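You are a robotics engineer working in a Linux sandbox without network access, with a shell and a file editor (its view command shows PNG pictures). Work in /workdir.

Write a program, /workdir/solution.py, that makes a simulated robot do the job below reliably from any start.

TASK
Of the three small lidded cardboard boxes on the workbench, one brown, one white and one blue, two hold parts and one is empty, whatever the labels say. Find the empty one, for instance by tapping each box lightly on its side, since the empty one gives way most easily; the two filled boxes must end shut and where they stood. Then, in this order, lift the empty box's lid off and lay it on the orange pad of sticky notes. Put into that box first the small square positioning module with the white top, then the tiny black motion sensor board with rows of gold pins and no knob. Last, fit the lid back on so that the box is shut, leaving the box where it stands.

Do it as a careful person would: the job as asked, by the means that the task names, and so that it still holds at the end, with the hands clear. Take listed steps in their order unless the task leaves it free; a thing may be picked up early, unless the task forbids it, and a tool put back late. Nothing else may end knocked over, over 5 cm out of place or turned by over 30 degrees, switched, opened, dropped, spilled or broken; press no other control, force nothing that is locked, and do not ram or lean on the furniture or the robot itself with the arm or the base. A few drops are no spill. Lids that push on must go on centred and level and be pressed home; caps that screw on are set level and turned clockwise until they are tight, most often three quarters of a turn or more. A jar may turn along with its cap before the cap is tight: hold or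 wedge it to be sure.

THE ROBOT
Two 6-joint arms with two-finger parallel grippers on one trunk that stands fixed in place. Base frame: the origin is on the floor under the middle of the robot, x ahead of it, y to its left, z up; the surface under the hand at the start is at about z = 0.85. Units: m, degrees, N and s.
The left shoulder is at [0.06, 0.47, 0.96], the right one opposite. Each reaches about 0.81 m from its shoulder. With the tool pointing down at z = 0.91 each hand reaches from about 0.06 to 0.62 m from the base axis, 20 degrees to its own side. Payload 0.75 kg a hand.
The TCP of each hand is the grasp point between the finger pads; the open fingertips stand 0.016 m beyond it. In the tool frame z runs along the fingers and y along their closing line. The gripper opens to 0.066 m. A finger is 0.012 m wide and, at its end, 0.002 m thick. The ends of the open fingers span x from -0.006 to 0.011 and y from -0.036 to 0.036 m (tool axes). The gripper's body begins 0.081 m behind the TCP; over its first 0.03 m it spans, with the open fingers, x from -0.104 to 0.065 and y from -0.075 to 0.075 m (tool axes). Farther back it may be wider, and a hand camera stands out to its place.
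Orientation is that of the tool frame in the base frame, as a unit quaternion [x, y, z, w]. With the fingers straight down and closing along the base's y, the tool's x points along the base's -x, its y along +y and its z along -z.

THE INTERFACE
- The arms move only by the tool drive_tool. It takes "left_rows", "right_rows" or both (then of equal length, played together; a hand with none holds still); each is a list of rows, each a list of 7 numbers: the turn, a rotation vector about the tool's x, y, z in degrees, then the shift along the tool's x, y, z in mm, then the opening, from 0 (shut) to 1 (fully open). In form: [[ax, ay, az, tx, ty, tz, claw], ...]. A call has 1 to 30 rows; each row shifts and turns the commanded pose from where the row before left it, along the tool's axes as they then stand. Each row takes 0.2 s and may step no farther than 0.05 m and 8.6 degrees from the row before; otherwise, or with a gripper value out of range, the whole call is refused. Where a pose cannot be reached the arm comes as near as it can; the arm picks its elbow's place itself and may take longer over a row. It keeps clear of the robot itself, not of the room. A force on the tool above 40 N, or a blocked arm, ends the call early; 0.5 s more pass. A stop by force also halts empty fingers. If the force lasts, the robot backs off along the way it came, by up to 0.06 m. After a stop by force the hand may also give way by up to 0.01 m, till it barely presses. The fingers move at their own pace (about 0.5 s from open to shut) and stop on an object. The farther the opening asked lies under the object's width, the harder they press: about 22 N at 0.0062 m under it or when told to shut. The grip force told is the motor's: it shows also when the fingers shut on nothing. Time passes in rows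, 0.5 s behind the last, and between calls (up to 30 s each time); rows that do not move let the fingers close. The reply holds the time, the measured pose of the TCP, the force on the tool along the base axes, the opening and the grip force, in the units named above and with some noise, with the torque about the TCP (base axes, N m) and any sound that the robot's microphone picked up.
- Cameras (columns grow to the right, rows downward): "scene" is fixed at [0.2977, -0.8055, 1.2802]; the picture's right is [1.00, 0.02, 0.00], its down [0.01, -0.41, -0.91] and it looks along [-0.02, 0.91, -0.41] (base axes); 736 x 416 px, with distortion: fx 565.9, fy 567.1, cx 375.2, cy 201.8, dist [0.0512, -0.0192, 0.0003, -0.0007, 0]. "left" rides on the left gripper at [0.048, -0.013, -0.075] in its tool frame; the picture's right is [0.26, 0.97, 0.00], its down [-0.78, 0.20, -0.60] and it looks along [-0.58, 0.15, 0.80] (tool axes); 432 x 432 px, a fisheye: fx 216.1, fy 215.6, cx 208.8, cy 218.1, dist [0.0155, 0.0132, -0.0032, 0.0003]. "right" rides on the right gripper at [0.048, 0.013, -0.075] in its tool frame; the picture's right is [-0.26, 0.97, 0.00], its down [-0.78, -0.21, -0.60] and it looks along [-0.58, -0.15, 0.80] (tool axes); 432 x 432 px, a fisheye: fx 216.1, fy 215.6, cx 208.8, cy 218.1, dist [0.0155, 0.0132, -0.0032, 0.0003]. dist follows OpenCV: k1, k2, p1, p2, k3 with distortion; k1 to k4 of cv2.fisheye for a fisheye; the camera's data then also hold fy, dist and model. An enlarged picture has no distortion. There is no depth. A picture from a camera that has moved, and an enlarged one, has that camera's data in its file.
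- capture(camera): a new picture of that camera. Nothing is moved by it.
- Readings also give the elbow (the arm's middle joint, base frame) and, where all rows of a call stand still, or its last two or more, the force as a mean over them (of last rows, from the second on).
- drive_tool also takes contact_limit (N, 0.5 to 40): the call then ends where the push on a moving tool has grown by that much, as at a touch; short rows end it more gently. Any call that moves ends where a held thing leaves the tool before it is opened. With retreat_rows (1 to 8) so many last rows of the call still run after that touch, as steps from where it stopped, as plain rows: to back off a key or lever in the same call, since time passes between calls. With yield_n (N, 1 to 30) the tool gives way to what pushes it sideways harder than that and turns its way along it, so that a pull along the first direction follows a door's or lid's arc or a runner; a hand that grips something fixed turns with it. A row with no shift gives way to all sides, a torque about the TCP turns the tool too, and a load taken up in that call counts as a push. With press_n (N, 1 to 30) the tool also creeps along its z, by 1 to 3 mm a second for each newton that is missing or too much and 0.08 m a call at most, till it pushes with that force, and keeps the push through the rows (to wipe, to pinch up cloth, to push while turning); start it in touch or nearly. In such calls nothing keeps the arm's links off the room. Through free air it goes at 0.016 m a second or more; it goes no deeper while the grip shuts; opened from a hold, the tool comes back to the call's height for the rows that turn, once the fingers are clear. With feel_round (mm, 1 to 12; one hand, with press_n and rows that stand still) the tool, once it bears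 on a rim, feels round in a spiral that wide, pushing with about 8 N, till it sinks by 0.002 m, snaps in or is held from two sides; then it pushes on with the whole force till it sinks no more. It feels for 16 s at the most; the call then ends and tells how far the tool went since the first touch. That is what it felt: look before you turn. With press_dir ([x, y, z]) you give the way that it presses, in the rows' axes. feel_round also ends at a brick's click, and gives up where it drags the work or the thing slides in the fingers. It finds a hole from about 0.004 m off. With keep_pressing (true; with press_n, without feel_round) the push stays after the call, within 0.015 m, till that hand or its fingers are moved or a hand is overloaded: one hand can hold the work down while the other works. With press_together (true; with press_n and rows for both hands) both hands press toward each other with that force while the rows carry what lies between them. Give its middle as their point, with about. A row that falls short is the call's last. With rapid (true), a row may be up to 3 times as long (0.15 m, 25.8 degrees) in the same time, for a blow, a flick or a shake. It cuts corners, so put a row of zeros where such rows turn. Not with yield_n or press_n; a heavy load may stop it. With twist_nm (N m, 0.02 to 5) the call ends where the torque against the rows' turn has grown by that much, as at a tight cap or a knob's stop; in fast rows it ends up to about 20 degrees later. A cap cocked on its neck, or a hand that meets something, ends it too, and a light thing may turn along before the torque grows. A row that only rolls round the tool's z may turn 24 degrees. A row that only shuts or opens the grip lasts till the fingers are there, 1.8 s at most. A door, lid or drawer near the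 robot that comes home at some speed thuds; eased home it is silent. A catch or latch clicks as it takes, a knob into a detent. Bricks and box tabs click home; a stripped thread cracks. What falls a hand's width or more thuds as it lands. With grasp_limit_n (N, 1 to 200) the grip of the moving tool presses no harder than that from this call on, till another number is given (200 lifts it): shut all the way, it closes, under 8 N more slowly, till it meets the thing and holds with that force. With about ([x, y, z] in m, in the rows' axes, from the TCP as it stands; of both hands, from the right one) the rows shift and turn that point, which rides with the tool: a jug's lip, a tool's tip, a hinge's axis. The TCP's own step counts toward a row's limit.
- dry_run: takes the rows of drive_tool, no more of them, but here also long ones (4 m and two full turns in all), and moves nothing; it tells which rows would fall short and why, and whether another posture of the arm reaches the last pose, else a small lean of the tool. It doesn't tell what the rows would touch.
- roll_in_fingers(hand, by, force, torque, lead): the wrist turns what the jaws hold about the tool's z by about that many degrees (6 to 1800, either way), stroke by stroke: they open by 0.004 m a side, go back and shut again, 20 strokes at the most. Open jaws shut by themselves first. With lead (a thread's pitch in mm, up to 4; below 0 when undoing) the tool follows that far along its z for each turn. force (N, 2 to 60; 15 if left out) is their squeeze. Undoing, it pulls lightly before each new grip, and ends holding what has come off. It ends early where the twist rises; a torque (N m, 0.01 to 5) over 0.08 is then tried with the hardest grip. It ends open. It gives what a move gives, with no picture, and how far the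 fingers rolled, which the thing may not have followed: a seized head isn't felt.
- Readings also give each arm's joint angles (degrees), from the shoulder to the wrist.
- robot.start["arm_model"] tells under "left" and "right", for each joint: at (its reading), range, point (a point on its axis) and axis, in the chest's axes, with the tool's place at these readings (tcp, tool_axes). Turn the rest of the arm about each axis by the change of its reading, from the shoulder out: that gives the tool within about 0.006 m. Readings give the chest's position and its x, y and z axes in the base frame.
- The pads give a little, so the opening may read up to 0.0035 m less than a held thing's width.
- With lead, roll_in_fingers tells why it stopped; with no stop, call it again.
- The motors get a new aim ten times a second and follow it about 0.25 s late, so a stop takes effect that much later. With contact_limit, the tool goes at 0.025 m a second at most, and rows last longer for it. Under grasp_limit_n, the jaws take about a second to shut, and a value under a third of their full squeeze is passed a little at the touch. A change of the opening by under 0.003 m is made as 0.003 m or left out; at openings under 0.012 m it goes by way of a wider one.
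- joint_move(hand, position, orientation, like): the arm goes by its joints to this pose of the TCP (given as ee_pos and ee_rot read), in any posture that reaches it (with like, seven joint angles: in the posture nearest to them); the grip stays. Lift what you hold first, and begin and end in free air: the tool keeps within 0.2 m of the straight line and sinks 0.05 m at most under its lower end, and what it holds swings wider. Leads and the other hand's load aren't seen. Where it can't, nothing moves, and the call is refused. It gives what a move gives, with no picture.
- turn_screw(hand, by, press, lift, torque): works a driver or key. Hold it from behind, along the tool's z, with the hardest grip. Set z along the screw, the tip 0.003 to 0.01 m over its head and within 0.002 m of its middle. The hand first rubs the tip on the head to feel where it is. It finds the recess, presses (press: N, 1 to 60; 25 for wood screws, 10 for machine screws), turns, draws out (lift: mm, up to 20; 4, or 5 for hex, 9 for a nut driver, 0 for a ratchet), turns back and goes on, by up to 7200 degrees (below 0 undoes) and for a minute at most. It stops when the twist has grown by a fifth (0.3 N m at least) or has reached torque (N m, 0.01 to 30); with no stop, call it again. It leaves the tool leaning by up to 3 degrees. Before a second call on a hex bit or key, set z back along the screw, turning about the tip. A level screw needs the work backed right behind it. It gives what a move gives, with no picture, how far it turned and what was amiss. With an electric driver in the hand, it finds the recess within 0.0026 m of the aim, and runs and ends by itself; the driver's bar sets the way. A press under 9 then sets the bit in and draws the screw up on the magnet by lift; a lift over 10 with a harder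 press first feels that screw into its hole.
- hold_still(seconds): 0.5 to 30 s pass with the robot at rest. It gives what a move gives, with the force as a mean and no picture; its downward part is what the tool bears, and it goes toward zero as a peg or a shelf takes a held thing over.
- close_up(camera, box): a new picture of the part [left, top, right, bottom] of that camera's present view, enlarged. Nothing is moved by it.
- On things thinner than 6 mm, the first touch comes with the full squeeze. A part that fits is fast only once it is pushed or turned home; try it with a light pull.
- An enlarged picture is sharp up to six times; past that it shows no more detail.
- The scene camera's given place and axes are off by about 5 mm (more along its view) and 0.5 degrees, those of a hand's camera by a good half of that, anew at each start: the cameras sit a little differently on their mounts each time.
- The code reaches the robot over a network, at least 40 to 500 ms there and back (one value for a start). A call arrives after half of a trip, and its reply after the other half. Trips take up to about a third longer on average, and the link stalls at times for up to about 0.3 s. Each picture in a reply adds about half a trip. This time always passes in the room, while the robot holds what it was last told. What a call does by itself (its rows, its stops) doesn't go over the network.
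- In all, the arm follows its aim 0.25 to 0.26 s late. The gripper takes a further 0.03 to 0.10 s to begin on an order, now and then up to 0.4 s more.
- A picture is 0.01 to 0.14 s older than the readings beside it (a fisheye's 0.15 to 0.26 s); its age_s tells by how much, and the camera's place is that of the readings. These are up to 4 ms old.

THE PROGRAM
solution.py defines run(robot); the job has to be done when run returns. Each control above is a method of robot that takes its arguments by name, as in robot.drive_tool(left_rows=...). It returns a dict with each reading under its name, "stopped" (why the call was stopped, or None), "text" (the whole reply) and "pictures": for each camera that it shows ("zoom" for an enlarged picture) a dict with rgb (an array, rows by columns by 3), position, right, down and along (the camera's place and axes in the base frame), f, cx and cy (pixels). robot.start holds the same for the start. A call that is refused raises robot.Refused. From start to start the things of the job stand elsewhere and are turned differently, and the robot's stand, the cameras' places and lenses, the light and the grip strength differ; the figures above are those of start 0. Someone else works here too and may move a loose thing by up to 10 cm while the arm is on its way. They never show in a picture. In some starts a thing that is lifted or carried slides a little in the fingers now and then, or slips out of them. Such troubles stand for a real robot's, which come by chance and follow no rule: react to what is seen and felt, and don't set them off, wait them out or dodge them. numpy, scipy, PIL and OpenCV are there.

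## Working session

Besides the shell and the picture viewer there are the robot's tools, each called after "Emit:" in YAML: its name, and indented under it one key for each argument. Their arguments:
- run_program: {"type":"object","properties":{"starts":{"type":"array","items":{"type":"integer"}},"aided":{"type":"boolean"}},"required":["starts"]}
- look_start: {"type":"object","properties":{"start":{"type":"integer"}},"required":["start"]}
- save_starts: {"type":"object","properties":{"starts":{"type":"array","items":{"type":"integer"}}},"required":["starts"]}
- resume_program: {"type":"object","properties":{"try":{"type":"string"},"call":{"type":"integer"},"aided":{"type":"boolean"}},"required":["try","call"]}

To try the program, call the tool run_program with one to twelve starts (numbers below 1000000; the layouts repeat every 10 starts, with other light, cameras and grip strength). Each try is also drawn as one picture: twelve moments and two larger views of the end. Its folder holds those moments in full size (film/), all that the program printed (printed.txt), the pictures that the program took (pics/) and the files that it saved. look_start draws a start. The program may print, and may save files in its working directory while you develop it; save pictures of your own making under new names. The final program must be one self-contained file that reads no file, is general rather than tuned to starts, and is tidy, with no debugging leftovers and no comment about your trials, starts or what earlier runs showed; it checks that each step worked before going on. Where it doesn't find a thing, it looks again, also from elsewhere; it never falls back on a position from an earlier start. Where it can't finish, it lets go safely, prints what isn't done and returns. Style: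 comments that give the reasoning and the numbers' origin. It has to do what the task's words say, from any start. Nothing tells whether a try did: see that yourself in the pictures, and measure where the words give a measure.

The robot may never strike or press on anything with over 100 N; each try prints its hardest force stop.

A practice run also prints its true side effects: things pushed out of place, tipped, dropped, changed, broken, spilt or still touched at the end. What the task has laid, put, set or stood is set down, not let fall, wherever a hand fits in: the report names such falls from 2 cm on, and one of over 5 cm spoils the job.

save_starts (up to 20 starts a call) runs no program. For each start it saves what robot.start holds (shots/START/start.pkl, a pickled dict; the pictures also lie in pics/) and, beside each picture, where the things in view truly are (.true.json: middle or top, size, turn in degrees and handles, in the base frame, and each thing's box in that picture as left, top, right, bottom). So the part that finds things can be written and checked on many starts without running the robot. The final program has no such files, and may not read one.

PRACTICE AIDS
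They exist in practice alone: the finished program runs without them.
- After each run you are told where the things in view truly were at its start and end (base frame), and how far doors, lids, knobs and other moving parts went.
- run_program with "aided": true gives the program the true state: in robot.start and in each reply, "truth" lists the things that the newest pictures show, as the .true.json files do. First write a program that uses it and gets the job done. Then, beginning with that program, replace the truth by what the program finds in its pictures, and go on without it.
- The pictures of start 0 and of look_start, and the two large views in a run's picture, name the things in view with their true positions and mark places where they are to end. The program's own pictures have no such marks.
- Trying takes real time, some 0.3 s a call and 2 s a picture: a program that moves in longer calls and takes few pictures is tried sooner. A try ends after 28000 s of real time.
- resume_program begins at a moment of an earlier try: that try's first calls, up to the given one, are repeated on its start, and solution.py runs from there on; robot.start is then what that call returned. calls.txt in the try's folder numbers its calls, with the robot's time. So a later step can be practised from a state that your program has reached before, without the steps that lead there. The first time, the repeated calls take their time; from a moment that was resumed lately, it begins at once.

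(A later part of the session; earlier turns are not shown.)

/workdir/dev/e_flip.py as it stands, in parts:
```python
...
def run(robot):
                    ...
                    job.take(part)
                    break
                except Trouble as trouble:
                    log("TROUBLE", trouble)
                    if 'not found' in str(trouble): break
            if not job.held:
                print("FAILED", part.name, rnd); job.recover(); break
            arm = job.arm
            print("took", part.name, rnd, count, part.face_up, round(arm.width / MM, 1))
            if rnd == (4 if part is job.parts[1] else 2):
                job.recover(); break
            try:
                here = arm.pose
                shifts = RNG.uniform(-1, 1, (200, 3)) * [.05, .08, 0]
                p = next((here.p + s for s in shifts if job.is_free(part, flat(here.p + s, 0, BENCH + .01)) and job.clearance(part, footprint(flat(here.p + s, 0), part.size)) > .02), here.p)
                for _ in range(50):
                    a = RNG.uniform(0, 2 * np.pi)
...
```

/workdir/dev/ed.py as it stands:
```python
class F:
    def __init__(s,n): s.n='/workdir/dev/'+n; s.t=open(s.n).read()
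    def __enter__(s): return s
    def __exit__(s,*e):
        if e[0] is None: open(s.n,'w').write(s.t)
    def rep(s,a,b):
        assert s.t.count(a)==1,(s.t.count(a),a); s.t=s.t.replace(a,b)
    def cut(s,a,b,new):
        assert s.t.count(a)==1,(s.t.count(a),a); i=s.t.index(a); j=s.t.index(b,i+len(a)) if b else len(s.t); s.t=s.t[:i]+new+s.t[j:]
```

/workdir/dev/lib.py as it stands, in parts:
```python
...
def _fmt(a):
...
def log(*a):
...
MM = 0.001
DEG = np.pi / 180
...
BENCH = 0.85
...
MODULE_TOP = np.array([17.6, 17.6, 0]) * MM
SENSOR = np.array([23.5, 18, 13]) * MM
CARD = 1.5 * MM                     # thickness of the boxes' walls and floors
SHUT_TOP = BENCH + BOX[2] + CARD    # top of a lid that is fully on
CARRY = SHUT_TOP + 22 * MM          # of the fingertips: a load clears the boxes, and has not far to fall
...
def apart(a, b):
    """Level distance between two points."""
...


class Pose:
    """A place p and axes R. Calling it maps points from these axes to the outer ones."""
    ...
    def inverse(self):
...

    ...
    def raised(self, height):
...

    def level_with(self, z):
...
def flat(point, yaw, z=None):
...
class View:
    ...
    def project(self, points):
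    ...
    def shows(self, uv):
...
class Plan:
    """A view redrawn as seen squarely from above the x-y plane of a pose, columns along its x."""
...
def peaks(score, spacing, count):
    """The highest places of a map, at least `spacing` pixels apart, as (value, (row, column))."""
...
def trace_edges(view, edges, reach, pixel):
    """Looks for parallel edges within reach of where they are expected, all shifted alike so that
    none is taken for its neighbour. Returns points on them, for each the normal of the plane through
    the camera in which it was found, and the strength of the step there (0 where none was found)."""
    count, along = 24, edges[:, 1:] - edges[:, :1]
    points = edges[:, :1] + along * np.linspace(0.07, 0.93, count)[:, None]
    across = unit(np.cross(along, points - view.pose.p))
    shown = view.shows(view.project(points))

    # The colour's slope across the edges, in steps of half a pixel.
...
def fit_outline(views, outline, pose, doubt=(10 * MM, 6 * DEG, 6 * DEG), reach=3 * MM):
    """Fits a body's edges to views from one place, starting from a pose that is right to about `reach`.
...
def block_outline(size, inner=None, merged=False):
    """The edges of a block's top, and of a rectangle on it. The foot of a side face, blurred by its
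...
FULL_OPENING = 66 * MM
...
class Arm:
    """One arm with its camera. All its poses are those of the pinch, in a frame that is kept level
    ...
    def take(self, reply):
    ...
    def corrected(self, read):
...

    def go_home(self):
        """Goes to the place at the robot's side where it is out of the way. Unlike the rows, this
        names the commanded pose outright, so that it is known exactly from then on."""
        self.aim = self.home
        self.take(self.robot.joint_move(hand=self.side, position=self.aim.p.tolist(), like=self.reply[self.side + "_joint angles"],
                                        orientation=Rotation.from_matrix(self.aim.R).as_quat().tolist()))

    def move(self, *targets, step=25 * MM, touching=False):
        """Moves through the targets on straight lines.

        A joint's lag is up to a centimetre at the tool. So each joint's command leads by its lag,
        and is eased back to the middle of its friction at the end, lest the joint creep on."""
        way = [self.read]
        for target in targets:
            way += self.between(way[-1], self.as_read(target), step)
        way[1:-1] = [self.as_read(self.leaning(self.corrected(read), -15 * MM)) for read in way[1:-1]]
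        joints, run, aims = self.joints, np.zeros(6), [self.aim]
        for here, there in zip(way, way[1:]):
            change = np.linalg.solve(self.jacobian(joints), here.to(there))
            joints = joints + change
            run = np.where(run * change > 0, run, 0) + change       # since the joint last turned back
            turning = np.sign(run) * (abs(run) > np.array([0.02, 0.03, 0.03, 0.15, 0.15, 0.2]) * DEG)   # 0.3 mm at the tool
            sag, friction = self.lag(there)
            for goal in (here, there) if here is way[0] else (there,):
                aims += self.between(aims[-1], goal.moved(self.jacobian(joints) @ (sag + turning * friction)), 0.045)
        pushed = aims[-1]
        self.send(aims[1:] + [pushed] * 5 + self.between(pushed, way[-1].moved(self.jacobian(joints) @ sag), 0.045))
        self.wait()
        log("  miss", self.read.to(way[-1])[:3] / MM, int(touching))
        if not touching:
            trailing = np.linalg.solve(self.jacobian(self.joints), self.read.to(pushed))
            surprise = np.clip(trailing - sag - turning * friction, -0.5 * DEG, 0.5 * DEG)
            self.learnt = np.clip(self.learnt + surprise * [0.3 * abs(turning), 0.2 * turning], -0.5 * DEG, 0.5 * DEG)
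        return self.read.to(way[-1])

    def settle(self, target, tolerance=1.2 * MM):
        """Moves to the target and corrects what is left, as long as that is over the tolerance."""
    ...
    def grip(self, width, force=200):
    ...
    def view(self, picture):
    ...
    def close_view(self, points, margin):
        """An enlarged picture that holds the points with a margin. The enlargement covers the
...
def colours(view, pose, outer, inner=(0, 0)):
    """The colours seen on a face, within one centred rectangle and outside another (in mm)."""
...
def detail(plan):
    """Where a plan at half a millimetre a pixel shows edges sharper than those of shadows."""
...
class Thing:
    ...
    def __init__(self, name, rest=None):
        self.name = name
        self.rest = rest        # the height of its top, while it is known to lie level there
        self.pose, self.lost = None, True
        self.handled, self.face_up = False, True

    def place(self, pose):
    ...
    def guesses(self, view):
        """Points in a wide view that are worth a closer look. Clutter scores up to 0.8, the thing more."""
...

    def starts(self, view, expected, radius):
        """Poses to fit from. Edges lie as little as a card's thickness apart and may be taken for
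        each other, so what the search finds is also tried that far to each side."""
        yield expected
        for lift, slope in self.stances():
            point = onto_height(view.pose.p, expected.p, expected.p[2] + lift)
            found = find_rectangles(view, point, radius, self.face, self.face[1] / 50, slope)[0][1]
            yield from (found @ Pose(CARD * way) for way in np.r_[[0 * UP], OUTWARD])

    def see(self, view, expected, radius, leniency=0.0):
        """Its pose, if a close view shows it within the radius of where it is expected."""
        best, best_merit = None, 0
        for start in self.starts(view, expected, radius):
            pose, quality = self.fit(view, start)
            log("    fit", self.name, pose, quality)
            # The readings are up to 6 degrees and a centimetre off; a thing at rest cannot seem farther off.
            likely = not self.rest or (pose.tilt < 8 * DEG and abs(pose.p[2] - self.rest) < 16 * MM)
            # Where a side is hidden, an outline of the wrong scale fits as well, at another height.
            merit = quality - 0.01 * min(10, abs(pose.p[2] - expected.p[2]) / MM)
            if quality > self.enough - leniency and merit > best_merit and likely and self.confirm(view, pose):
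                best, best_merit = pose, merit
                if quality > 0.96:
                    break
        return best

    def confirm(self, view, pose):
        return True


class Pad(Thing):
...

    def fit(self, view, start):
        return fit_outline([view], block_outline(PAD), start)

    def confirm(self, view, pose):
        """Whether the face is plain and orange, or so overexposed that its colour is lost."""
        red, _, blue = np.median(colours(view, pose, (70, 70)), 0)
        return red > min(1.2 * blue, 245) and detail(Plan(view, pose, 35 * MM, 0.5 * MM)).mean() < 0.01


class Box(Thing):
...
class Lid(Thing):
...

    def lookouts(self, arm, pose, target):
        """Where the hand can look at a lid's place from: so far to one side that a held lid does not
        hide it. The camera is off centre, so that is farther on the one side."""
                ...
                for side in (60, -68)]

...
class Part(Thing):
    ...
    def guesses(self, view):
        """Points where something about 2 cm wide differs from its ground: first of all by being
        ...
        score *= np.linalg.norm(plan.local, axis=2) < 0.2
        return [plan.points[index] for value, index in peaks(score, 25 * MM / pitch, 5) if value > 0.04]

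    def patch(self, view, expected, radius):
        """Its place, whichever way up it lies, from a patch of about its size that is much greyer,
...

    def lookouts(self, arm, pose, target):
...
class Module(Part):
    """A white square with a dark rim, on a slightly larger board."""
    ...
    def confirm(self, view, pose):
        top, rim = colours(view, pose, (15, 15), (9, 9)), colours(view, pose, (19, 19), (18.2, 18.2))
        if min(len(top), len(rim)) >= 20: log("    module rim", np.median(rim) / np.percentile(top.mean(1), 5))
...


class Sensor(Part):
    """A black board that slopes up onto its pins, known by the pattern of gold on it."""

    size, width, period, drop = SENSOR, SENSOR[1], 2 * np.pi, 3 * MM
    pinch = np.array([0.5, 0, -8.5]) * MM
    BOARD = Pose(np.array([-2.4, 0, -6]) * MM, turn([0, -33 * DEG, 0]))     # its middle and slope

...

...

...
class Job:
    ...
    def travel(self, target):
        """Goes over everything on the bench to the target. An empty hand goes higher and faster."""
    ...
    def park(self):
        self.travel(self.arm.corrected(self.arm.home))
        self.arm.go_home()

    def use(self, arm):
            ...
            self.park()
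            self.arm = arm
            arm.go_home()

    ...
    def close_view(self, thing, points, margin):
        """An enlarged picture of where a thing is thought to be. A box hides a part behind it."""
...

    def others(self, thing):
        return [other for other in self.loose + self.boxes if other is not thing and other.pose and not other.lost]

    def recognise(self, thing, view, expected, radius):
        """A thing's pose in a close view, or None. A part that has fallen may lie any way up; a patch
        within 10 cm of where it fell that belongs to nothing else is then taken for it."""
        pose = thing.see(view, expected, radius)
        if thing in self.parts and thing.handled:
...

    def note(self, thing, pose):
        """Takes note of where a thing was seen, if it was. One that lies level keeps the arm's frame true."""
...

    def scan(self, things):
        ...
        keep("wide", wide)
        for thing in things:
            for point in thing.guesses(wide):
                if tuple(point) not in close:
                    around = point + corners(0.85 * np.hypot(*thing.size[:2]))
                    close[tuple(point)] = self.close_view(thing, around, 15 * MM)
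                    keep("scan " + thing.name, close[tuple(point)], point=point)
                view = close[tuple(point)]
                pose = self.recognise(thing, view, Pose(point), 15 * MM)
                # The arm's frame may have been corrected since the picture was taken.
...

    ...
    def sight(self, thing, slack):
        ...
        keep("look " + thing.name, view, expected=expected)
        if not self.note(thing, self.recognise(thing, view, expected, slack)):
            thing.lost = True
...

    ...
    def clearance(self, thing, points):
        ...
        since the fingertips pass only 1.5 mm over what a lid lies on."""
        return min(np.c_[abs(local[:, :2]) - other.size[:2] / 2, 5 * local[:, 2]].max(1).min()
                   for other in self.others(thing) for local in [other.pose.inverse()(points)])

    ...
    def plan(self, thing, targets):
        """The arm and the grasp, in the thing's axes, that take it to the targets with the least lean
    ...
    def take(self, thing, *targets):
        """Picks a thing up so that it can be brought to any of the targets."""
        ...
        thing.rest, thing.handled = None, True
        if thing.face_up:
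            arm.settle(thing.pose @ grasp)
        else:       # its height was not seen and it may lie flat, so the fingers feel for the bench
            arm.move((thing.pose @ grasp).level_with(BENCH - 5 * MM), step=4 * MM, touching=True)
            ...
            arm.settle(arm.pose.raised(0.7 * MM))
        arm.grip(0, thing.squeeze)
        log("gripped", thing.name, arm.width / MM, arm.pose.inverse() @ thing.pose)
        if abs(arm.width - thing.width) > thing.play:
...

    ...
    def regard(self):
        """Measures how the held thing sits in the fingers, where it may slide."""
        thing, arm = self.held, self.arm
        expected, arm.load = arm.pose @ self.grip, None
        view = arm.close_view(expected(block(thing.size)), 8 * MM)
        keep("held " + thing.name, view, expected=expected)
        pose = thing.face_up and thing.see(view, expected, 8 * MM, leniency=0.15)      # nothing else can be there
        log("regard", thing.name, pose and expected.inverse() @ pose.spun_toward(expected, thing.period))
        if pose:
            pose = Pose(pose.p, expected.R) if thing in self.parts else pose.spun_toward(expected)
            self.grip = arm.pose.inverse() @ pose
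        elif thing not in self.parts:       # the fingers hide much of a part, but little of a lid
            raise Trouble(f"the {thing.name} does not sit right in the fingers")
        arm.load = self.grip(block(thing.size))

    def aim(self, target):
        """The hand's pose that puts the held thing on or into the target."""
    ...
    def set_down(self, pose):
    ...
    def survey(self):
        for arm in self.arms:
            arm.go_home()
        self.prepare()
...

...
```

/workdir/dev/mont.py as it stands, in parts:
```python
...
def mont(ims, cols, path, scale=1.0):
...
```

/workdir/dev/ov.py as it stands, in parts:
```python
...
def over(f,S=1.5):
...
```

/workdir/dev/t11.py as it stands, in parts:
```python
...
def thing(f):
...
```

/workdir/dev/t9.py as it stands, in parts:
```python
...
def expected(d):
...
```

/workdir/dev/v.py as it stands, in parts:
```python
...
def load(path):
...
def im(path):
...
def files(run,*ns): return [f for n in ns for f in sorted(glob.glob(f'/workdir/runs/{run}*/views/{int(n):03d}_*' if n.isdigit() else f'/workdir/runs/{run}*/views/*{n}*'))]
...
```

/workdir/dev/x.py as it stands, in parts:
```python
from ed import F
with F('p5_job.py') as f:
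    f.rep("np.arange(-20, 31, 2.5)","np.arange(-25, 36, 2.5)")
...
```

View /workdir/dev/m1.png

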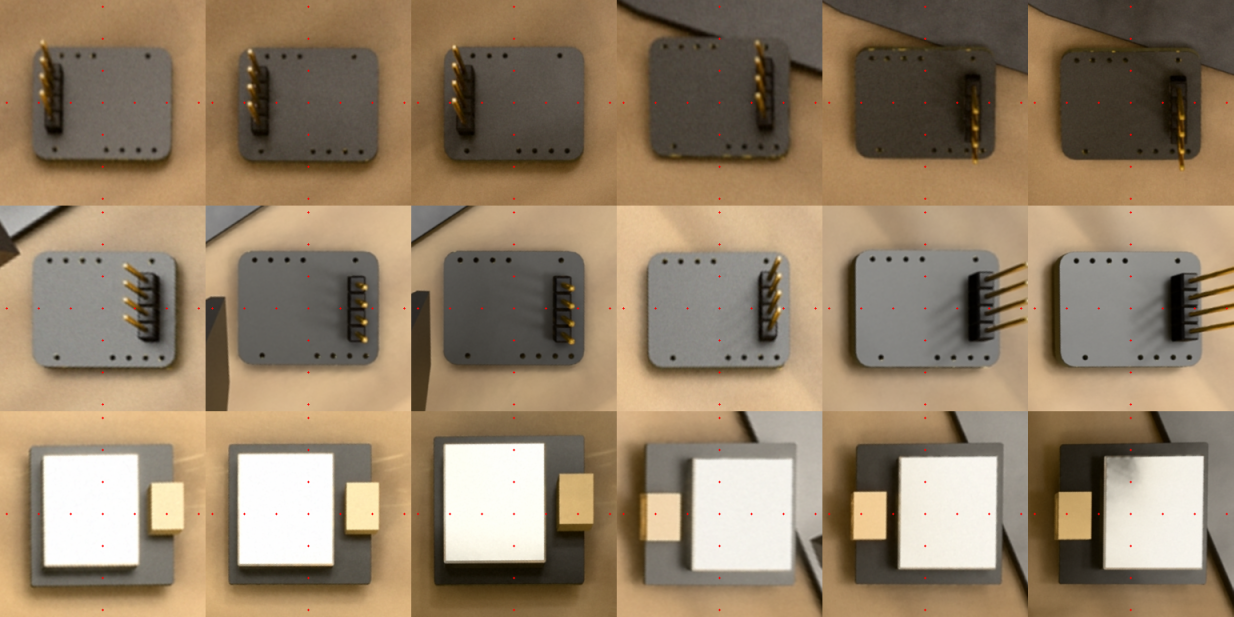

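```bash
cd /workdir/dev; cat > t27.py <<'E'
from v import *
import lib
ims=[]
for run,p,lo in (('034_start7',(.465,.121),50),('034_start8',(.508,.165),41)):
    p=np.r_[p,BENCH+.006]
    for f in [f for f in files(run,'wide') if int(f.split('/')[-1][:3])>lo][:6]:
        v,k=load(f); pl=Plan(v,flat(p,0),.06,.0005); i=pl.rgb[...,::-1].astype(np.uint8).copy(); cv2.circle(i,(120,120),40,(0,0,255),1)
        cv2.putText(i,f.split('/')[-1][:3],(3,14),0,.5,(0,0,255),1); ims.append(i)
mont(ims,6,'/workdir/dev/m1.png',.8)
E
python3 t27.py; grep -h DROP /workdir/runs/034_start[78]/log.txt
```

```text
DROP motion sensor board <[417.5  74.  905.2] yaw 53.9 tilt [ 34.1 -14.5]>
DROP positioning module <[390.1 332.4 905.3] yaw 41.0 tilt [ 27.6 -17.7]>
DROP positioning module <[428.1 328.8 894.4] yaw 43.4 tilt [11.4 36.4]>
DROP motion sensor board <[443.5 168.  904.9] yaw -148.9 tilt [ 12.5 -28.6]>
DROP positioning module <[417.6 320.1 899.4] yaw 49.6 tilt [-6.3 42.3]>
DROP positioning module <[430.7 329.2 898.1] yaw 72.0 tilt [14.7 39.2]>
```

View /workdir/dev/m1.png

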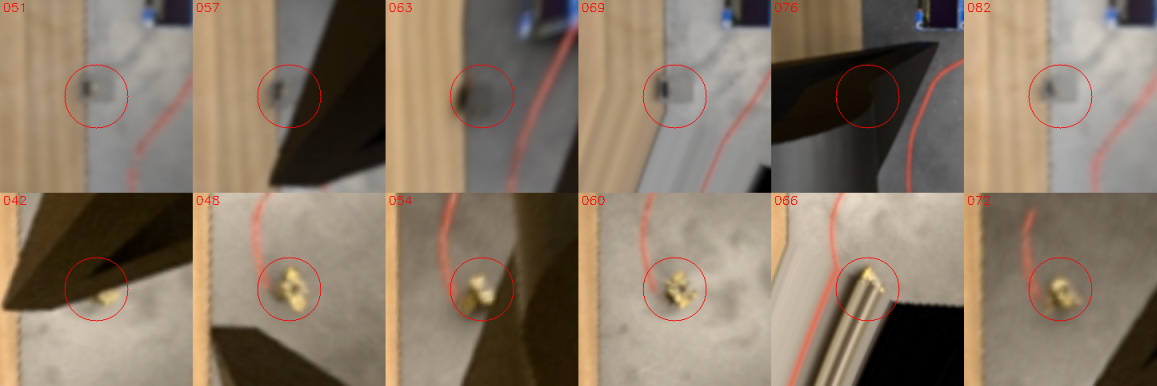

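```bash
cd /workdir/dev; cp p4_find.py p4_find.bak; cp p5_job.py p5_job.bak; cp p3_arm.py p3_arm.bak; rm -f p3_arm.old p3_arm.trim; cat build.sh; python3 - <<'E'
from ed import F
with F('p1_geometry.py') as f:
    f.rep("SENSOR = np.array([23.5, 18, 13]) * MM\n", """MODULE_SHIELD = np.array([17.3, 14.8, 0]) * MM
SENSOR = np.array([23.5, 18, 13]) * MM
SENSOR_BOARD = np.array([22, 18, 1.2]) * MM
""")
with F('p4_find.py') as f:
    f.rep("        self.handled, self.face_up = False, True\n", "        self.handled = False\n")
    f.rep("""        return [plan.points[index] for value, index in peaks(score, 25 * MM / pitch, 5) if value > 0.04]
""", """        blobs = [plan.points[index] for value, index in peaks(score, 25 * MM / pitch, 5) if value > 0.04]
        if not self.handled:
            return blobs
        # One that fell rolls up to 10 cm, and hardly stands out on the mat: all that ground is gone over.
        tiles = flat(self.pose.p, 0, plan.points[0, 0, 2])(sorted(product(*[np.arange(-2, 3) * 0.04] * 2, [0]), key=np.linalg.norm))
        return ([point for point in blobs if apart(point, self.pose.p) < 0.15] +
                [point for point in tiles[:-4] if apart(point, view.pose.p) < 0.2 and view.shows(view.project(point))] +
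                [point for point in blobs if apart(point, self.pose.p) >= 0.15])
""")
    f.cut("    def patch(self, view, expected, radius):", "    def lookouts(self, arm, pose, target):\n        return [pose.level", "")
    f.cut("    def fit(self, view, start):\n        pose, quality = fit_outline([view], block_outline(MODULE_TOP)", "    def confirm(self, view, pose):\n        top, rim", '''    def fit(self, view, start):
        """Once handled, it may have fallen on its face and show the oblong shield on its back. Tilted
        by 9 degrees or more either passes for the other, at a false height, so tilt counts against a fit."""
        faces = [MODULE_TOP] + self.handled * [MODULE_SHIELD, MODULE_SHIELD[[1, 0, 2]]]
        fits = [fit_outline([view], block_outline(face), start, (20 * MM, 3 * DEG, 3 * DEG), 1.2 * MM) for face in faces]
        return max(((flat(pose.p, pose.yaw), quality - 0.03 * max(0, pose.tilt / DEG - 5)) for pose, quality in fits),
                   key=lambda fit: fit[1])

''')
    f.rep("colours(view, pose, (15, 15), (9, 9))", "colours(view, pose, (13, 13), (9, 9))")
    f.rep('''class Sensor(Part):
    """A black board that slopes up onto its pins, known by the pattern of gold on it."""

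    size, width, period, drop = SENSOR, SENSOR[1], 2 * np.pi, 3 * MM
    pinch = np.array([0.5, 0, -8.5]) * MM
''', '''class SensorBack(Thing):
    """The bare back of the sensor's board, with the pins standing up from a black strip near its +x end."""

    face, enough = SENSOR_BOARD, 0.62       # on the mat, a side may not stand out
    STRIP = Pose([7.5 * MM, 0, 0])

    def shade(self, view, pose):
        """How bright the strip's place is against the board; the pins hide up to half of it."""
        strip, board = colours(view, pose @ self.STRIP, (2, 9)), colours(view, pose, (9, 12))
        return np.percentile(strip.mean(1), 35) / np.median(board) if min(len(strip), len(board)) >= 20 else 1.0

    def fit(self, view, start):
        pose, quality = fit_outline([view], block_outline(self.face), start, (20 * MM, 3 * DEG, 3 * DEG), 1.2 * MM)
        ways = [flat(pose.p, pose.yaw + spin) for spin in (0, np.pi)]
        return min(ways, key=lambda way: self.shade(view, way)), quality

    def confirm(self, view, pose):
        """Whether it has the strip, and beyond the pins' reach is plain, and grey in warm light or cold."""
        bare = Plan(view, pose @ Pose([-4 * MM, 0, 0]), 5.5 * MM, 0.5 * MM)
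        red, green, blue = np.log(np.median(bare.rgb, (0, 1)) + 20)
        log("    back", self.shade(view, pose), detail(bare).mean(), red - blue, green - (red + blue) / 2)
        return (self.shade(view, pose) < 0.75 and detail(bare).mean() < 0.02
                and -0.2 < red - blue < 0.35 and abs(green - (red + blue) / 2) < 0.08)


class Sensor(Part):
    """A black board that slopes up onto its pins, known by the pattern of gold on it."""

    size, width, period, drop = SENSOR, SENSOR[1], 2 * np.pi, 3 * MM
    BY_BOARD, BY_PINS = np.array([[0.5, 0, -8.5], [7.5, 0, -6.5]]) * MM      # pinches; the row of pins is 8 mm long
    pinch, play = BY_BOARD, 12 * MM
''')
    f.rep('''    def starts(self, view, expected, radius):
        """Correlates''', '''    def see(self, view, expected, radius, leniency=0.0):
        """Once handled, it may have fallen on its face. Its board is then too flat on the bench to be
        pinched, and lies 10 mm under the tips of the pins."""
        pose = super().see(view, expected, radius, leniency)
        if pose:
            self.pinch = self.BY_BOARD
        elif self.handled:
            board = SensorBack(self.name).see(view, expected.level_with(max(expected.p[2] - 10 * MM, BENCH + 3 * MM)), radius)
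            if board:
                pose, self.pinch = board.raised(10 * MM), self.BY_PINS
        return pose

    def starts(self, view, expected, radius):
        """Correlates''')
with F('p5_job.py') as f:
    f.cut("    def others(self, thing):", "    def note(self, thing, pose):", "")
    f.rep('''        return min(np.c_[abs(local[:, :2]) - other.size[:2] / 2, 5 * local[:, 2]].max(1).min()
                   for other in self.others(thing) for local''', '''        others = [other for other in self.loose + self.boxes if other is not thing and other.pose and not other.lost]
        return min(np.c_[abs(local[:, :2]) - other.size[:2] / 2, 5 * local[:, 2]].max(1).min()
                   for other in others for local''')
    f.rep('''        for thing in things:
            for point in thing.guesses(wide):''', '''        for thing in things:
            radius = (30 if thing.handled and thing in self.parts else 15) * MM
            for point in thing.guesses(wide):''')
    f.rep("self.close_view(thing, around, 15 * MM)", "self.close_view(thing, around, radius)")
    f.rep("pose = self.recognise(thing, view, Pose(point), 15 * MM)", "pose = thing.see(view, Pose(point), radius)")
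    f.rep("self.note(thing, self.recognise(thing, view, expected, slack))", "self.note(thing, thing.see(view, expected, slack))")
    f.cut("        if thing.face_up:\n", "        arm.grip(0, thing.squeeze)\n        log(\"gripped\"", "        arm.settle(thing.pose @ grasp)\n")
    f.rep("pose = thing.face_up and thing.see(", "pose = thing.see(")
    f.rep('''        thing, arm = self.held, self.arm
        if thing:
            arm.grip(0, thing.squeeze)
            if arm.width > 4 * MM:
                self.set_down(self.origin @ self.grip.inverse())
            else:
                thing.pose, thing.lost, self.held, arm.load = arm.pose @ self.grip, True, None, None
        if arm.pose.p[2] < CARRY:
            arm.move(arm.pose.level_with(CARRY), step=8 * MM, touching=True)
        arm.grip(FULL_OPENING)
''', '''        thing, arm = self.held, self.arm
        arm.move(arm.pose.level_with(max(CARRY, arm.pose.p[2])), step=8 * MM, touching=True)
        arm.command(arm.aim)
        if thing:
            arm.grip(0, thing.squeeze)
            if arm.width > 4 * MM:
                self.set_down(self.origin @ self.grip.inverse())
            else:
                thing.pose, thing.lost, self.held, arm.load = arm.pose @ self.grip, True, None, None
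        arm.grip(FULL_OPENING)
''')
    f.rep("        self.travel(self.arm.corrected(self.arm.home))\n        self.arm.go_home()", "        self.travel(self.arm.corrected(self.arm.home))\n        self.arm.command(self.arm.home)")
    f.rep("            self.arm = arm\n            arm.go_home()", "            self.arm = arm\n            arm.command(arm.home)")
    f.rep("        for arm in self.arms:\n            arm.go_home()", "        for arm in self.arms:\n            arm.command(arm.home)")
with F('p3_arm.py') as f:
    f.cut("    def go_home(self):", "    def move(self", '''    def command(self, aim):
        """Goes to a pose in free air. Unlike the rows, this names the commanded pose outright, so that
        it is known exactly from then on; after a stop it is known only to about a centimetre."""
        self.take(self.robot.joint_move(hand=self.side, like=self.reply[self.side + "_joint angles"], position=aim.p.tolist(),
                                        orientation=Rotation.from_matrix(aim.R).as_quat().tolist()))
        self.aim = aim

''')
E
grep -n "go_home\|face_up\|others\|recognise" p[0-9]_*.py; sh build.sh
cat > t28.py <<'E'
# see() with handled=True on part views
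from v import *
import lib, multiprocessing as mp, time
def job(f):
    v,k=load(f); e=k.get('expected') or Pose(k['point']); t=Module('m') if 'module' in f else Sensor('s'); t.handled=True
    t0=time.time(); p=t.see(v,e,.015); return f,p,t.pinch,time.time()-t0
fs=[f for a in sys.argv[1:] for f in files(a.split(':')[0],*a.split(':')[1].split(','))]
for f,p,pin,dt in mp.Pool(2).map(job,fs): print(f[14:].replace('views/','').replace('start','')[:18],p and lib._fmt(p)[:38],pin[0]/MM,round(dt,1))
E
python3 t28.py 034_start2:49,50,51,55,56,57,67,68,71,72 034_start4:21,22,23,27,28,29,30,31 032_start10:41,42,43,44,45,46 032_start19:48,49,50,51,52,53,54
```

```text
cd /workdir/dev; cat p[0-9]_*.py > lib.py; cp lib.py ../solution.py
p5_job.py:153:        others = [other for other in self.loose + self.boxes if other is not thing and other.pose and not other.lost]
p5_job.py:155:                   for other in others for local in [other.pose.inverse()(points)])
034_2/049_scan_mot <[ 460.1 -379.8  866.3] yaw -59.7 tilt 7.5 2.0
034_2/050_look_mot <[ 464.4 -380.3  863.6] yaw -59.0 tilt 7.5 1.6
034_2/051_look_mot <[ 464.7 -380.2  863.1] yaw -58.6 tilt 7.5 1.7
034_2/055_scan_mot <[ 448.9 -318.5  864.3] yaw 72.9 tilt  7.5 1.4
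034_2/056_look_mot <[ 450.4 -319.9  863.1] yaw 73.7 tilt  7.5 1.5
034_2/057_look_mot <[ 450.7 -320.3  863. ] yaw 74.2 tilt  7.5 1.7
034_2/067_scan_mot <[ 448.6 -318.   865.5] yaw 73.0 tilt  7.5 1.3
034_2/068_look_mot <[ 447.7 -320.4  869.9] yaw 73.9 tilt  7.5 1.4
034_2/071_look_mot <[ 451.5 -321.4  868.7] yaw 73.1 tilt  7.5 1.5
034_2/072_look_mot <[ 451.1 -320.4  863.3] yaw 74.5 tilt  7.5 1.6
034_4/021_scan_mot <[443.1  11.2 860.9] yaw 122.1 tilt [0 7.5 1.5
034_4/022_look_mot <[443.7   7.1 863.3] yaw 124.0 tilt [0 7.5 1.4
034_4/023_look_mot <[444.3   7.2 863. ] yaw 124.1 tilt [0 7.5 1.6
034_4/027_scan_mot <[417.8  15.6 862.4] yaw 38.2 tilt [0. 7.5 1.5
034_4/028_look_mot <[421.7  11.2 859.9] yaw 39.4 tilt [0. 7.5 1.5
034_4/029_look_mot <[421.2  11.  862.1] yaw 39.5 tilt [0. 7.5 1.6
034_4/030_look_mot <[419.3  10.  863. ] yaw 41.6 tilt [0. 7.5 1.5
034_4/031_look_mot <[420.2  10.8 862.1] yaw 40.9 tilt [0. 7.5 1.4
032_10/041_scan_po <[424.  111.9 853.7] yaw -11.8 tilt [0 -0.0 0.1
032_10/042_look_po <[422.2 108.1 854.7] yaw 76.3 tilt [0. -0.0 0.3
032_10/043_look_po <[421.7 107.8 854.6] yaw -13.9 tilt [0 -0.0 0.1
032_10/044_look_po <[421.9 108.2 855.1] yaw -13.7 tilt [0 -0.0 0.1
032_10/045_look_po <[422.1 107.2 854.7] yaw -13.8 tilt [0 -0.0 0.1
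032_10/046_look_po <[421.7 108.  854.9] yaw 76.4 tilt [0. -0.0 0.2
032_19/048_scan_po <[ 451.5 -183.6  848.6] yaw 23.7 tilt  -0.0 0.2
032_19/049_look_po <[ 452.  -188.5  853.2] yaw 22.5 tilt  -0.0 0.6
032_19/050_look_po <[ 452.3 -188.8  854.2] yaw 22.0 tilt  -0.0 0.1
032_19/051_look_po <[ 452.  -188.7  853.3] yaw 22.3 tilt  -0.0 0.1
032_19/052_look_po <[ 452.6 -188.8  854.4] yaw 22.0 tilt  -0.0 1.6
032_19/053_held_po None -0.0 1.8
032_19/054_held_po None -0.0 1.7
```

```bash
cd /workdir/dev; sed -i 's/MODULE_SHIELD = np.array(\[17.3, 14.8, 0\])/MODULE_SHIELD = np.array([17.6, 15, 0])/' p1_geometry.py; sh build.sh
grep -h '^regard [pm]' /workdir/runs/03*/log.txt | sed 's/[][<>]/ /g; s/positioning module/M/; s/motion sensor board/S/' | python3 -c "
import sys,numpy as np
L=[l.split() for l in sys.stdin]
for k in 'MS':
    a=np.array([[float(x) for x in l[2:5]] for l in L if l[1]==k and l[2] not in ('None','False')]); print(k,len(a),'none',sum(l[1]==k and l[2]=='None' for l in L),np.percentile(a,[0,5,50,95,100],axis=0).T.round(1).tolist())"
cat > t29.py <<'E'
# false positives of the handled models on all scan views
from v import *
import lib, multiprocessing as mp, time
def job(f):
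    v,k=load(f); e=k.get('expected') or Pose(k['point']); e=e.level_with(BENCH+.006); m=Module('m'); m.handled=True
    return f,SensorBack('s').see(v,e.level_with(BENCH+.003),.03),(m.see(v,e,.03) if not Module('m').see(v,e,.03) else None)
fs=[f for r in sys.argv[1:] for f in sorted(glob.glob(f'/workdir/runs/{r}*/views/*scan_[mp]o*'))]
print(len(fs)); ims=[]
for f,a,b in mp.Pool(2).map(job,fs):
    if a or b: print(f[14:].replace('views/','').replace('start','')[:18],a and lib._fmt(a)[:38],b and lib._fmt(b)[:38]); ims.append(im(f))
if ims: mont(ims[:24],8,'/workdir/dev/m1.png',.35)
E
timeout 570 python3 t29.py 034_start8 032_start1[1-5]
```

```text
M 41 none 0 [[-0.8, -0.7, 0.0, 0.5, 6.5], [-1.0, -0.7, 0.0, 0.7, 0.8], [-5.2, -0.7, -0.2, 0.3, 0.4]]
S 33 none 0 [[-1.4, -1.0, 0.2, 1.1, 1.9], [-0.7, -0.4, 0.0, 0.2, 0.3], [-2.9, -1.6, -0.4, 0.4, 0.5]]
78
034_8/034_scan_pos <[426.5 284.6 842.1] yaw -27.1 tilt [0 None
034_8/043_scan_mot <[421.  277.9 851. ] yaw 151.2 tilt [0 None
034_8/047_scan_mot <[235.9 214.7 834.8] yaw -0.1 tilt [0. None
034_8/049_scan_mot <[426.  284.4 840.4] yaw -27.2 tilt [0 None
034_8/055_scan_mot <[419.6 274.5 845.4] yaw 152.9 tilt [0 None
034_8/073_scan_mot <[418.8 276.9 851.8] yaw 153.3 tilt [0 None
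034_8/088_scan_pos <[400.  325.  848.1] yaw -108.0 tilt [ <[402.5 326.5 846.2] yaw -16.7 tilt [0
032_11/015_scan_po <[436.3 138.3 840. ] yaw 129.2 tilt [0 None
032_11/017_scan_mo <[246.2  20.8 837.4] yaw -179.0 tilt [ None
032_12/017_scan_po <[429.6 -62.9 860.7] yaw 178.3 tilt [0 None
032_12/025_scan_mo <[435.  -55.5 844. ] yaw 176.5 tilt [0 None
032_13/018_scan_po <[331.6 114.4 847.6] yaw 130.6 tilt [0 None
032_13/049_scan_po <[402.5 165.3 856.5] yaw -138.1 tilt [ None
032_14/014_scan_po <[412.3 226.2 851.7] yaw 168.3 tilt [0 None
032_15/020_scan_po <[323.7   3.2 852.6] yaw 158.8 tilt [0 None
```

```bash
cd /workdir/dev; cat > t30.py <<'E'
from v import *
import lib, multiprocessing as mp, time
def job(f):
    v,k=load(f); e=k.get('expected') or Pose(k['point']); s=SensorBack('s'); p=s.see(v,e.level_with(BENCH+.003),.03)
    if not p: return f,None
    mid=np.median(colours(v,p,(9,12))); ring=colours(v,p,(20.5,16.5),(18.5,12)).mean(1); out=colours(v,p,(30,26),(26,22)).mean(1)
    return f,np.round([s.fit(v,p)[1],s.shade(v,p),mid,*np.percentile(ring,[15,25,50,85])/mid,mid/np.percentile(out,70)],2).tolist()
fs=[f for a in sys.argv[1:] for f in files(a.split(':')[0],*a.split(':')[1].split(','))]
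for f,r in mp.Pool(2).map(job,fs): print(f[14:].replace('views/','').replace('start','')[:18],r)
E
python3 t30.py 034_start2:49,50,51,55,56,57 034_start4:21,22,23,27,28,29 034_start8:34,43,47,49,55,73,88 032_start11:15,17 032_start12:17,25 032_start13:18,49 032_start14:14 032_start15:20
```

```text
034_2/049_scan_mot [0.88, 0.28, 105.34, 0.84, 0.9, 0.99, 1.04, 0.74]
034_2/050_look_mot [0.89, 0.29, 83.5, 0.78, 0.86, 0.94, 1.04, 0.66]
034_2/051_look_mot [0.86, 0.26, 75.88, 0.7, 0.8, 0.9, 1.12, 0.63]
034_2/055_scan_mot [0.59, 0.43, 68.25, 0.92, 0.95, 0.99, 1.05, 0.53]
034_2/056_look_mot [0.68, 0.38, 51.8, 0.94, 0.97, 1.01, 1.1, 0.39]
034_2/057_look_mot [0.69, 0.38, 52.15, 0.88, 0.93, 0.99, 1.08, 0.4]
034_4/021_scan_mot [0.91, 0.23, 144.85, 0.79, 0.93, 0.98, 1.01, 0.83]
034_4/022_look_mot [0.91, 0.4, 96.21, 0.89, 0.95, 0.99, 1.09, 0.54]
034_4/023_look_mot [0.91, 0.36, 77.15, 0.86, 0.9, 0.97, 1.17, 0.49]
034_4/027_scan_mot [0.92, 0.31, 139.49, 0.92, 0.96, 0.98, 1.04, 0.76]
034_4/028_look_mot [0.7, 0.05, 132.89, 0.75, 0.9, 1.0, 1.05, 0.82]
034_4/029_look_mot [0.86, 0.03, 138.54, 0.79, 0.93, 1.0, 1.05, 0.79]
034_8/034_scan_pos [0.84, 0.69, 254.83, 0.8, 0.96, 0.97, 0.97, 1.57]
034_8/043_scan_mot [0.8, 0.17, 254.89, 0.31, 0.95, 0.96, 0.97, 1.57]
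034_8/047_scan_mot [0.65, 0.34, 254.9, 0.93, 0.97, 0.98, 0.98, 1.02]
034_8/049_scan_mot [0.84, 0.66, 254.32, 0.77, 0.94, 0.95, 0.96, 1.62]
034_8/055_scan_mot [0.79, 0.12, 254.93, 0.22, 0.96, 0.98, 0.98, 1.48]
034_8/073_scan_mot [0.8, 0.14, 253.24, 0.27, 0.92, 0.95, 0.96, 1.59]
034_8/088_scan_pos [0.8, 0.28, 255.25, 0.29, 0.34, 0.4, 1.0, 1.42]
032_11/015_scan_po [0.8, 0.6, 240.33, 0.78, 0.97, 0.98, 0.99, 1.45]
032_11/017_scan_mo [0.7, 0.75, 232.95, 0.94, 1.0, 1.01, 1.01, 1.34]
032_12/017_scan_po [0.89, 0.09, 230.7, 0.19, 0.4, 0.96, 0.98, 1.55]
032_12/025_scan_mo [0.93, 0.56, 225.75, 0.59, 0.96, 0.98, 0.99, 1.49]
032_13/018_scan_po [0.78, 0.26, 228.17, 0.41, 0.95, 0.97, 0.98, 1.71]
032_13/049_scan_po [0.76, 0.11, 235.22, 0.24, 0.4, 0.97, 0.99, 1.51]
032_14/014_scan_po [0.87, 0.14, 236.14, 0.26, 0.84, 0.97, 0.98, 1.54]
032_15/020_scan_po [0.8, 0.26, 224.01, 0.37, 0.97, 0.99, 1.0, 1.6]
```

```bash
cd /workdir/dev; python3 - <<'E'
from ed import F
with F('p4_find.py') as f:
    f.cut('        """Whether it has the strip, and beyond', "\n\nclass Sensor(Part):", '''        """Whether it has the strip, and beyond the pins' reach is plain and grey, in warm light or cold.
        Where it gleams it is up to 150 levels bright; white things are over 220."""
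        bare = Plan(view, pose @ Pose([-4 * MM, 0, 0]), 5.5 * MM, 0.5 * MM)
        red, green, blue = np.log(np.median(bare.rgb, (0, 1)) + 20)
        log("    back", self.shade(view, pose), detail(bare).mean(), red - blue, green - (red + blue) / 2, np.median(bare.rgb))
        return (self.shade(view, pose) < 0.6 and detail(bare).mean() < 0.02 and np.median(bare.rgb) < 190
                and -0.2 < red - blue < 0.35 and abs(green - (red + blue) / 2) < 0.08)
''')
E
sh build.sh; sed -i 's/part.face_up/part.pinch[0]/' e_flip.py; cat lib.py e_flip.py > ../solution.py
```

```text
(no output)
```

Emit:
run_program:
  starts: [2,4,7,8]

```text
start 2: the program ran to its end; ended at 932 s after 561 calls; force stops 0; side effects: none; picture: runs/035_start2/film.png
truly, at the start (base frame, m): box lid middle [0.38, -0.039, 0.869], turned -90.0 degrees; sticky notes middle [0.312, -0.309, 0.855], turned 141.0 degrees; positioning module middle [0.434, -0.06, 0.853], turned 85.0 degrees; parts box middle [0.38, -0.039, 0.861], turned -90.0 degrees; motion sensor board middle [0.426, -0.271, 0.856], turned 142.0 degrees; box lid middle [0.28, 0.121, 0.869], turned -90.0 degrees; box lid middle [0.25, -0.039, 0.869], turned -90.0 degrees; parts box middle [0.28, 0.121, 0.861], turned -90.0 degrees; parts box middle [0.25, -0.039, 0.861], turned -90.0 degrees; soldering iron middle [0.629, -0.425, 0.891], turned 0.0 degrees; header board middle [0.63, -0.295, 0.858], turned -90.0 degrees; encoder knob middle [0.509, 0.019, 0.875], turned to 0.0 degrees (shut 0.0, open 360.0); black lead middle [0.499, -0.033, 0.864]; rotary encoder middle [0.513, 0.019, 0.859], turned -87.0 degrees; display module middle [0.513, 0.066, 0.854], turned -88.0 degrees; servo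 plug middle [0.573, -0.186, 0.853], turned 0.0 degrees
truly, at the end (base frame, m): box lid middle [0.38, -0.039, 0.869], turned -90.0 degrees; sticky notes middle [0.312, -0.31, 0.855], turned 141.0 degrees; positioning module middle [0.458, 0.056, 0.855], turned 40.0 degrees; parts box middle [0.38, -0.039, 0.861], turned -90.0 degrees; motion sensor board middle [0.275, -0.156, 0.853], turned -81.0 degrees; probe lead middle [0.542, 0.524, 0.857]; brass tip cleaner middle [0.56, -0.51, 0.863], turned -90.0 degrees; iron cord middle [0.551, -0.582, 0.857]; solder spool middle [0.57, -0.605, 0.888], turned to -0.0 degrees (shut 0.0, open 360.0); soldering iron middle [0.629, -0.425, 0.891], turned 0.0 degrees; box lid middle [0.28, 0.121, 0.869], turned -90.0 degrees; parts box middle [0.28, 0.121, 0.861], turned -90.0 degrees; solder reel stand middle [0.57, -0.605, 0.874], turned -90.0 degrees; probe lead middle [0.61, 0.495, 0.86]; test probe middle [0.615, 0.365, 0.857], turned -90.0 degrees; red lead middle [0.503, 0.145, 0.865]
truly, parts that move: encoder knob turns from 0 (shut) to 360 (open) degrees: 0 at the start, 0 to 0 on the way, 0 at the end; servo tester switch turns from -12 (shut) to 12 (open) degrees: -12 at the start, -12 to -12 on the way, -12 at the end; servo tester dial turns from -90 (shut) to 90 (open) degrees: 0 at the start, 0 to 0 on the way, 0 at the end; meter dial turns from -60 (shut) to 60 (open) degrees: -60 at the start, -60 to -60 on the way, -60 at the end; solder spool turns from 0 (shut) to 360 (open) degrees: -0 at the start, -0 to -0 on the way, -0 at the end
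took motion sensor board 0 0 0.0005 17.1
took motion sensor board 1 1 0.0005 7.2
took motion sensor board 2 0 0.0075 7.2
took motion sensor board 3 0 0.0075 7.2
took motion sensor board 4 0 0.0075 9.6
took positioning module 0 1 -0.0 21.0
FAILED positioning module 1

start 4: the program ran to its end; ended at 1110 s after 573 calls; force stops 0; side effects: none; picture: runs/035_start4/film.png
truly, at the start (base frame, m): 
truly, at the end (base frame, m): box lid middle [0.38, 0.111, 0.869], turned -90.0 degrees; sticky notes middle [0.315, -0.007, 0.855], turned -66.0 degrees; positioning module middle [0.455, 0.172, 0.855], turned -49.0 degrees; parts box middle [0.38, 0.111, 0.861], turned -90.0 degrees; motion sensor board middle [0.466, -0.097, 0.855], turned -85.0 degrees; box lid middle [0.28, 0.271, 0.869], turned -90.0 degrees; parts box middle [0.28, 0.271, 0.861], turned -90.0 degrees; probe lead middle [0.542, 0.424, 0.857]; brass tip cleaner middle [0.56, -0.61, 0.863], turned -90.0 degrees; soldering iron middle [0.629, -0.525, 0.891], turned 0.0 degrees; probe lead middle [0.61, 0.395, 0.86]; box lid middle [0.25, 0.111, 0.869], turned -90.0 degrees; parts box middle [0.25, 0.111, 0.861], turned -90.0 degrees; solder wire middle [0.538, -0.702, 0.876]; header board middle [0.63, -0.395, 0.858], turned -90.0 degrees; iron cord middle [0.551, -0.682, 0.857]
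truly, parts that move: meter dial turns from -60 (shut) to 60 (open) degrees: -60 at the start, -60 to -60 on the way, -60 at the end
took motion sensor board 0 0 0.0005 17.1
took motion sensor board 1 0 0.0005 17.1
took motion sensor board 2 0 0.0075 7.6
took motion sensor board 3 1 0.0075 7.3
took motion sensor board 4 0 0.0075 7.3
took positioning module 0 0 -0.0 21.0
took positioning module 1 0 -0.0 21.0
took positioning module 2 1 -0.0 21.0

start 7: the program ran to its end; ended at 1454 s after 738 calls; force stops 0; side effects: none; picture: runs/035_start7/film.png
truly, at the start (base frame, m): box lid middle [0.38, 0.237, 0.869], turned -90.0 degrees; sticky notes middle [0.238, -0.037, 0.855], turned -9.0 degrees; positioning module middle [0.447, 0.289, 0.853], turned 129.0 degrees; parts box middle [0.38, 0.237, 0.861], turned -90.0 degrees; motion sensor board middle [0.431, 0.107, 0.856], turned -39.0 degrees; brass tip cleaner middle [0.56, -0.51, 0.863], turned -90.0 degrees; solder wire middle [0.538, -0.602, 0.876]; iron cord middle [0.552, -0.582, 0.857]; solder spool middle [0.57, -0.605, 0.888], turned to -0.0 degrees (shut 0.0, open 360.0); soldering iron middle [0.629, -0.425, 0.891], turned 0.0 degrees; box lid middle [0.28, 0.397, 0.869], turned -90.0 degrees; solder reel stand middle [0.57, -0.605, 0.874], turned -90.0 degrees; parts box middle [0.28, 0.397, 0.861], turned -90.0 degrees; box lid middle [0.25, 0.237, 0.869], turned -90.0 degrees; iron rest middle [0.657, -0.425, 0.876], turned -90.0 degrees; parts box middle [0.25, 0.237, 0.861], turned -90.0 degrees
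truly, at the end (base frame, m): box lid middle [0.38, 0.237, 0.869], turned -90.0 degrees; sticky notes middle [0.238, -0.037, 0.855], turned -9.0 degrees; positioning module middle [0.373, 0.377, 0.853], turned -179.0 degrees; parts box middle [0.38, 0.237, 0.861], turned -90.0 degrees; motion sensor board middle [0.407, 0.109, 0.858], turned -64.0 degrees; box lid middle [0.28, 0.397, 0.869], turned -90.0 degrees; parts box middle [0.28, 0.397, 0.861], turned -90.0 degrees; box lid middle [0.25, 0.237, 0.869], turned -90.0 degrees; parts box middle [0.25, 0.237, 0.861], turned -90.0 degrees; probe lead middle [0.542, 0.524, 0.857]; brass tip cleaner middle [0.56, -0.51, 0.863], turned -90.0 degrees; solder wire middle [0.538, -0.602, 0.876]; iron cord middle [0.552, -0.582, 0.857]; solder spool middle [0.57, -0.605, 0.888], turned to -0.0 degrees (shut 0.0, open 360.0); soldering iron middle [0.629, -0.425, 0.891], turned 0.0 degrees; solder reel stand middle [0.57, -0.605, 0.874], turned -90.0 degrees
truly, parts that move: solder spool turns from 0 (shut) to 360 (open) degrees: -0 at the start, -0 to -0 on the way, -0 at the end; servo tester switch turns from -12 (shut) to 12 (open) degrees: -12 at the start, -12 to -12 on the way, -12 at the end; servo tester dial turns from -90 (shut) to 90 (open) degrees: 0 at the start, 0 to 0 on the way, 0 at the end; encoder knob turns from 0 (shut) to 360 (open) degrees: 0 at the start, 0 to 0 on the way, 0 at the end
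took motion sensor board 0 0 0.0005 17.3
took motion sensor board 1 0 0.0075 7.3
took motion sensor board 2 0 0.0005 7.5
FAILED motion sensor board 3
took positioning module 0 0 -0.0 21.0
took positioning module 1 0 -0.0 21.0
took positioning module 2 0 -0.0 21.0

start 8: the program ran to its end; ended at 704 s after 384 calls; force stops 0; side effects: none; picture: runs/035_start8/film.png
truly, at the start (base frame, m): box lid middle [0.38, 0.195, 0.869], turned -90.0 degrees; sticky notes middle [0.293, 0.091, 0.855], turned -40.0 degrees; positioning module middle [0.418, 0.274, 0.853], turned 63.0 degrees; parts box middle [0.38, 0.195, 0.861], turned -90.0 degrees; motion sensor board middle [0.433, 0.158, 0.856], turned -56.0 degrees; box lid middle [0.28, 0.355, 0.869], turned -90.0 degrees; brass tip cleaner middle [0.56, -0.56, 0.863], turned -90.0 degrees; parts box middle [0.28, 0.355, 0.861], turned -90.0 degrees; soldering iron middle [0.629, -0.475, 0.891], turned 0.0 degrees; box lid middle [0.25, 0.195, 0.869], turned -90.0 degrees; solder wire middle [0.538, -0.652, 0.876]; iron cord middle [0.552, -0.632, 0.857]; parts box middle [0.25, 0.195, 0.861], turned -90.0 degrees; solder spool middle [0.57, -0.655, 0.888], turned to -0.0 degrees (shut 0.0, open 360.0); solder reel stand middle [0.57, -0.655, 0.874], turned -90.0 degrees; header board middle [0.63, -0.345, 0.858], turned -90.0 degrees
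truly, at the end (base frame, m): box lid middle [0.38, 0.195, 0.869], turned -90.0 degrees; sticky notes middle [0.293, 0.091, 0.855], turned -40.0 degrees; positioning module middle [0.366, 0.375, 0.853], turned 84.0 degrees; parts box middle [0.38, 0.195, 0.861], turned -90.0 degrees; motion sensor board middle [0.474, 0.112, 0.86], turned 173.0 degrees; box lid middle [0.28, 0.355, 0.869], turned -90.0 degrees; parts box middle [0.28, 0.355, 0.861], turned -90.0 degrees; box lid middle [0.25, 0.195, 0.869], turned -90.0 degrees; parts box middle [0.25, 0.195, 0.861], turned -90.0 degrees; probe lead middle [0.542, 0.474, 0.857]; brass tip cleaner middle [0.56, -0.56, 0.863], turned -90.0 degrees; solder wire middle [0.538, -0.652, 0.876]; soldering iron middle [0.629, -0.475, 0.891], turned 0.0 degrees; iron cord middle [0.552, -0.632, 0.857]; probe lead middle [0.61, 0.445, 0.86]; solder spool middle [0.57, -0.655, 0.888], turned to -0.0 degrees (shut 0.0, open 360.0)
truly, parts that move: solder spool turns from 0 (shut) to 360 (open) degrees: -0 at the start, -0 to -0 on the way, -0 at the end; encoder knob turns from 0 (shut) to 360 (open) degrees: 0 at the start, 0 to 0 on the way, 0 at the end; servo tester switch turns from -12 (shut) to 12 (open) degrees: -12 at the start, -12 to -12 on the way, -12 at the end; servo tester dial turns from -90 (shut) to 90 (open) degrees: 0 at the start, 0 to 0 on the way, 0 at the end; minus contact spring slides from 0 (shut) to 2 (open) mm: -0 at the start, -0 to -0 on the way, -0 at the end; meter dial turns from -60 (shut) to 60 (open) degrees: -60 at the start, -60 to -60 on the way, -60 at the end; hot plate switch turns from -12 (shut) to 12 (open) degrees: -12 at the start, -12 to -12 on the way, -12 at the end
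took motion sensor board 0 0 0.0005 17.3
FAILED motion sensor board 1
took positioning module 0 0 -0.0 18.2
took positioning module 1 0 -0.0 22.2
took positioning module 2 0 -0.0 22.2
```

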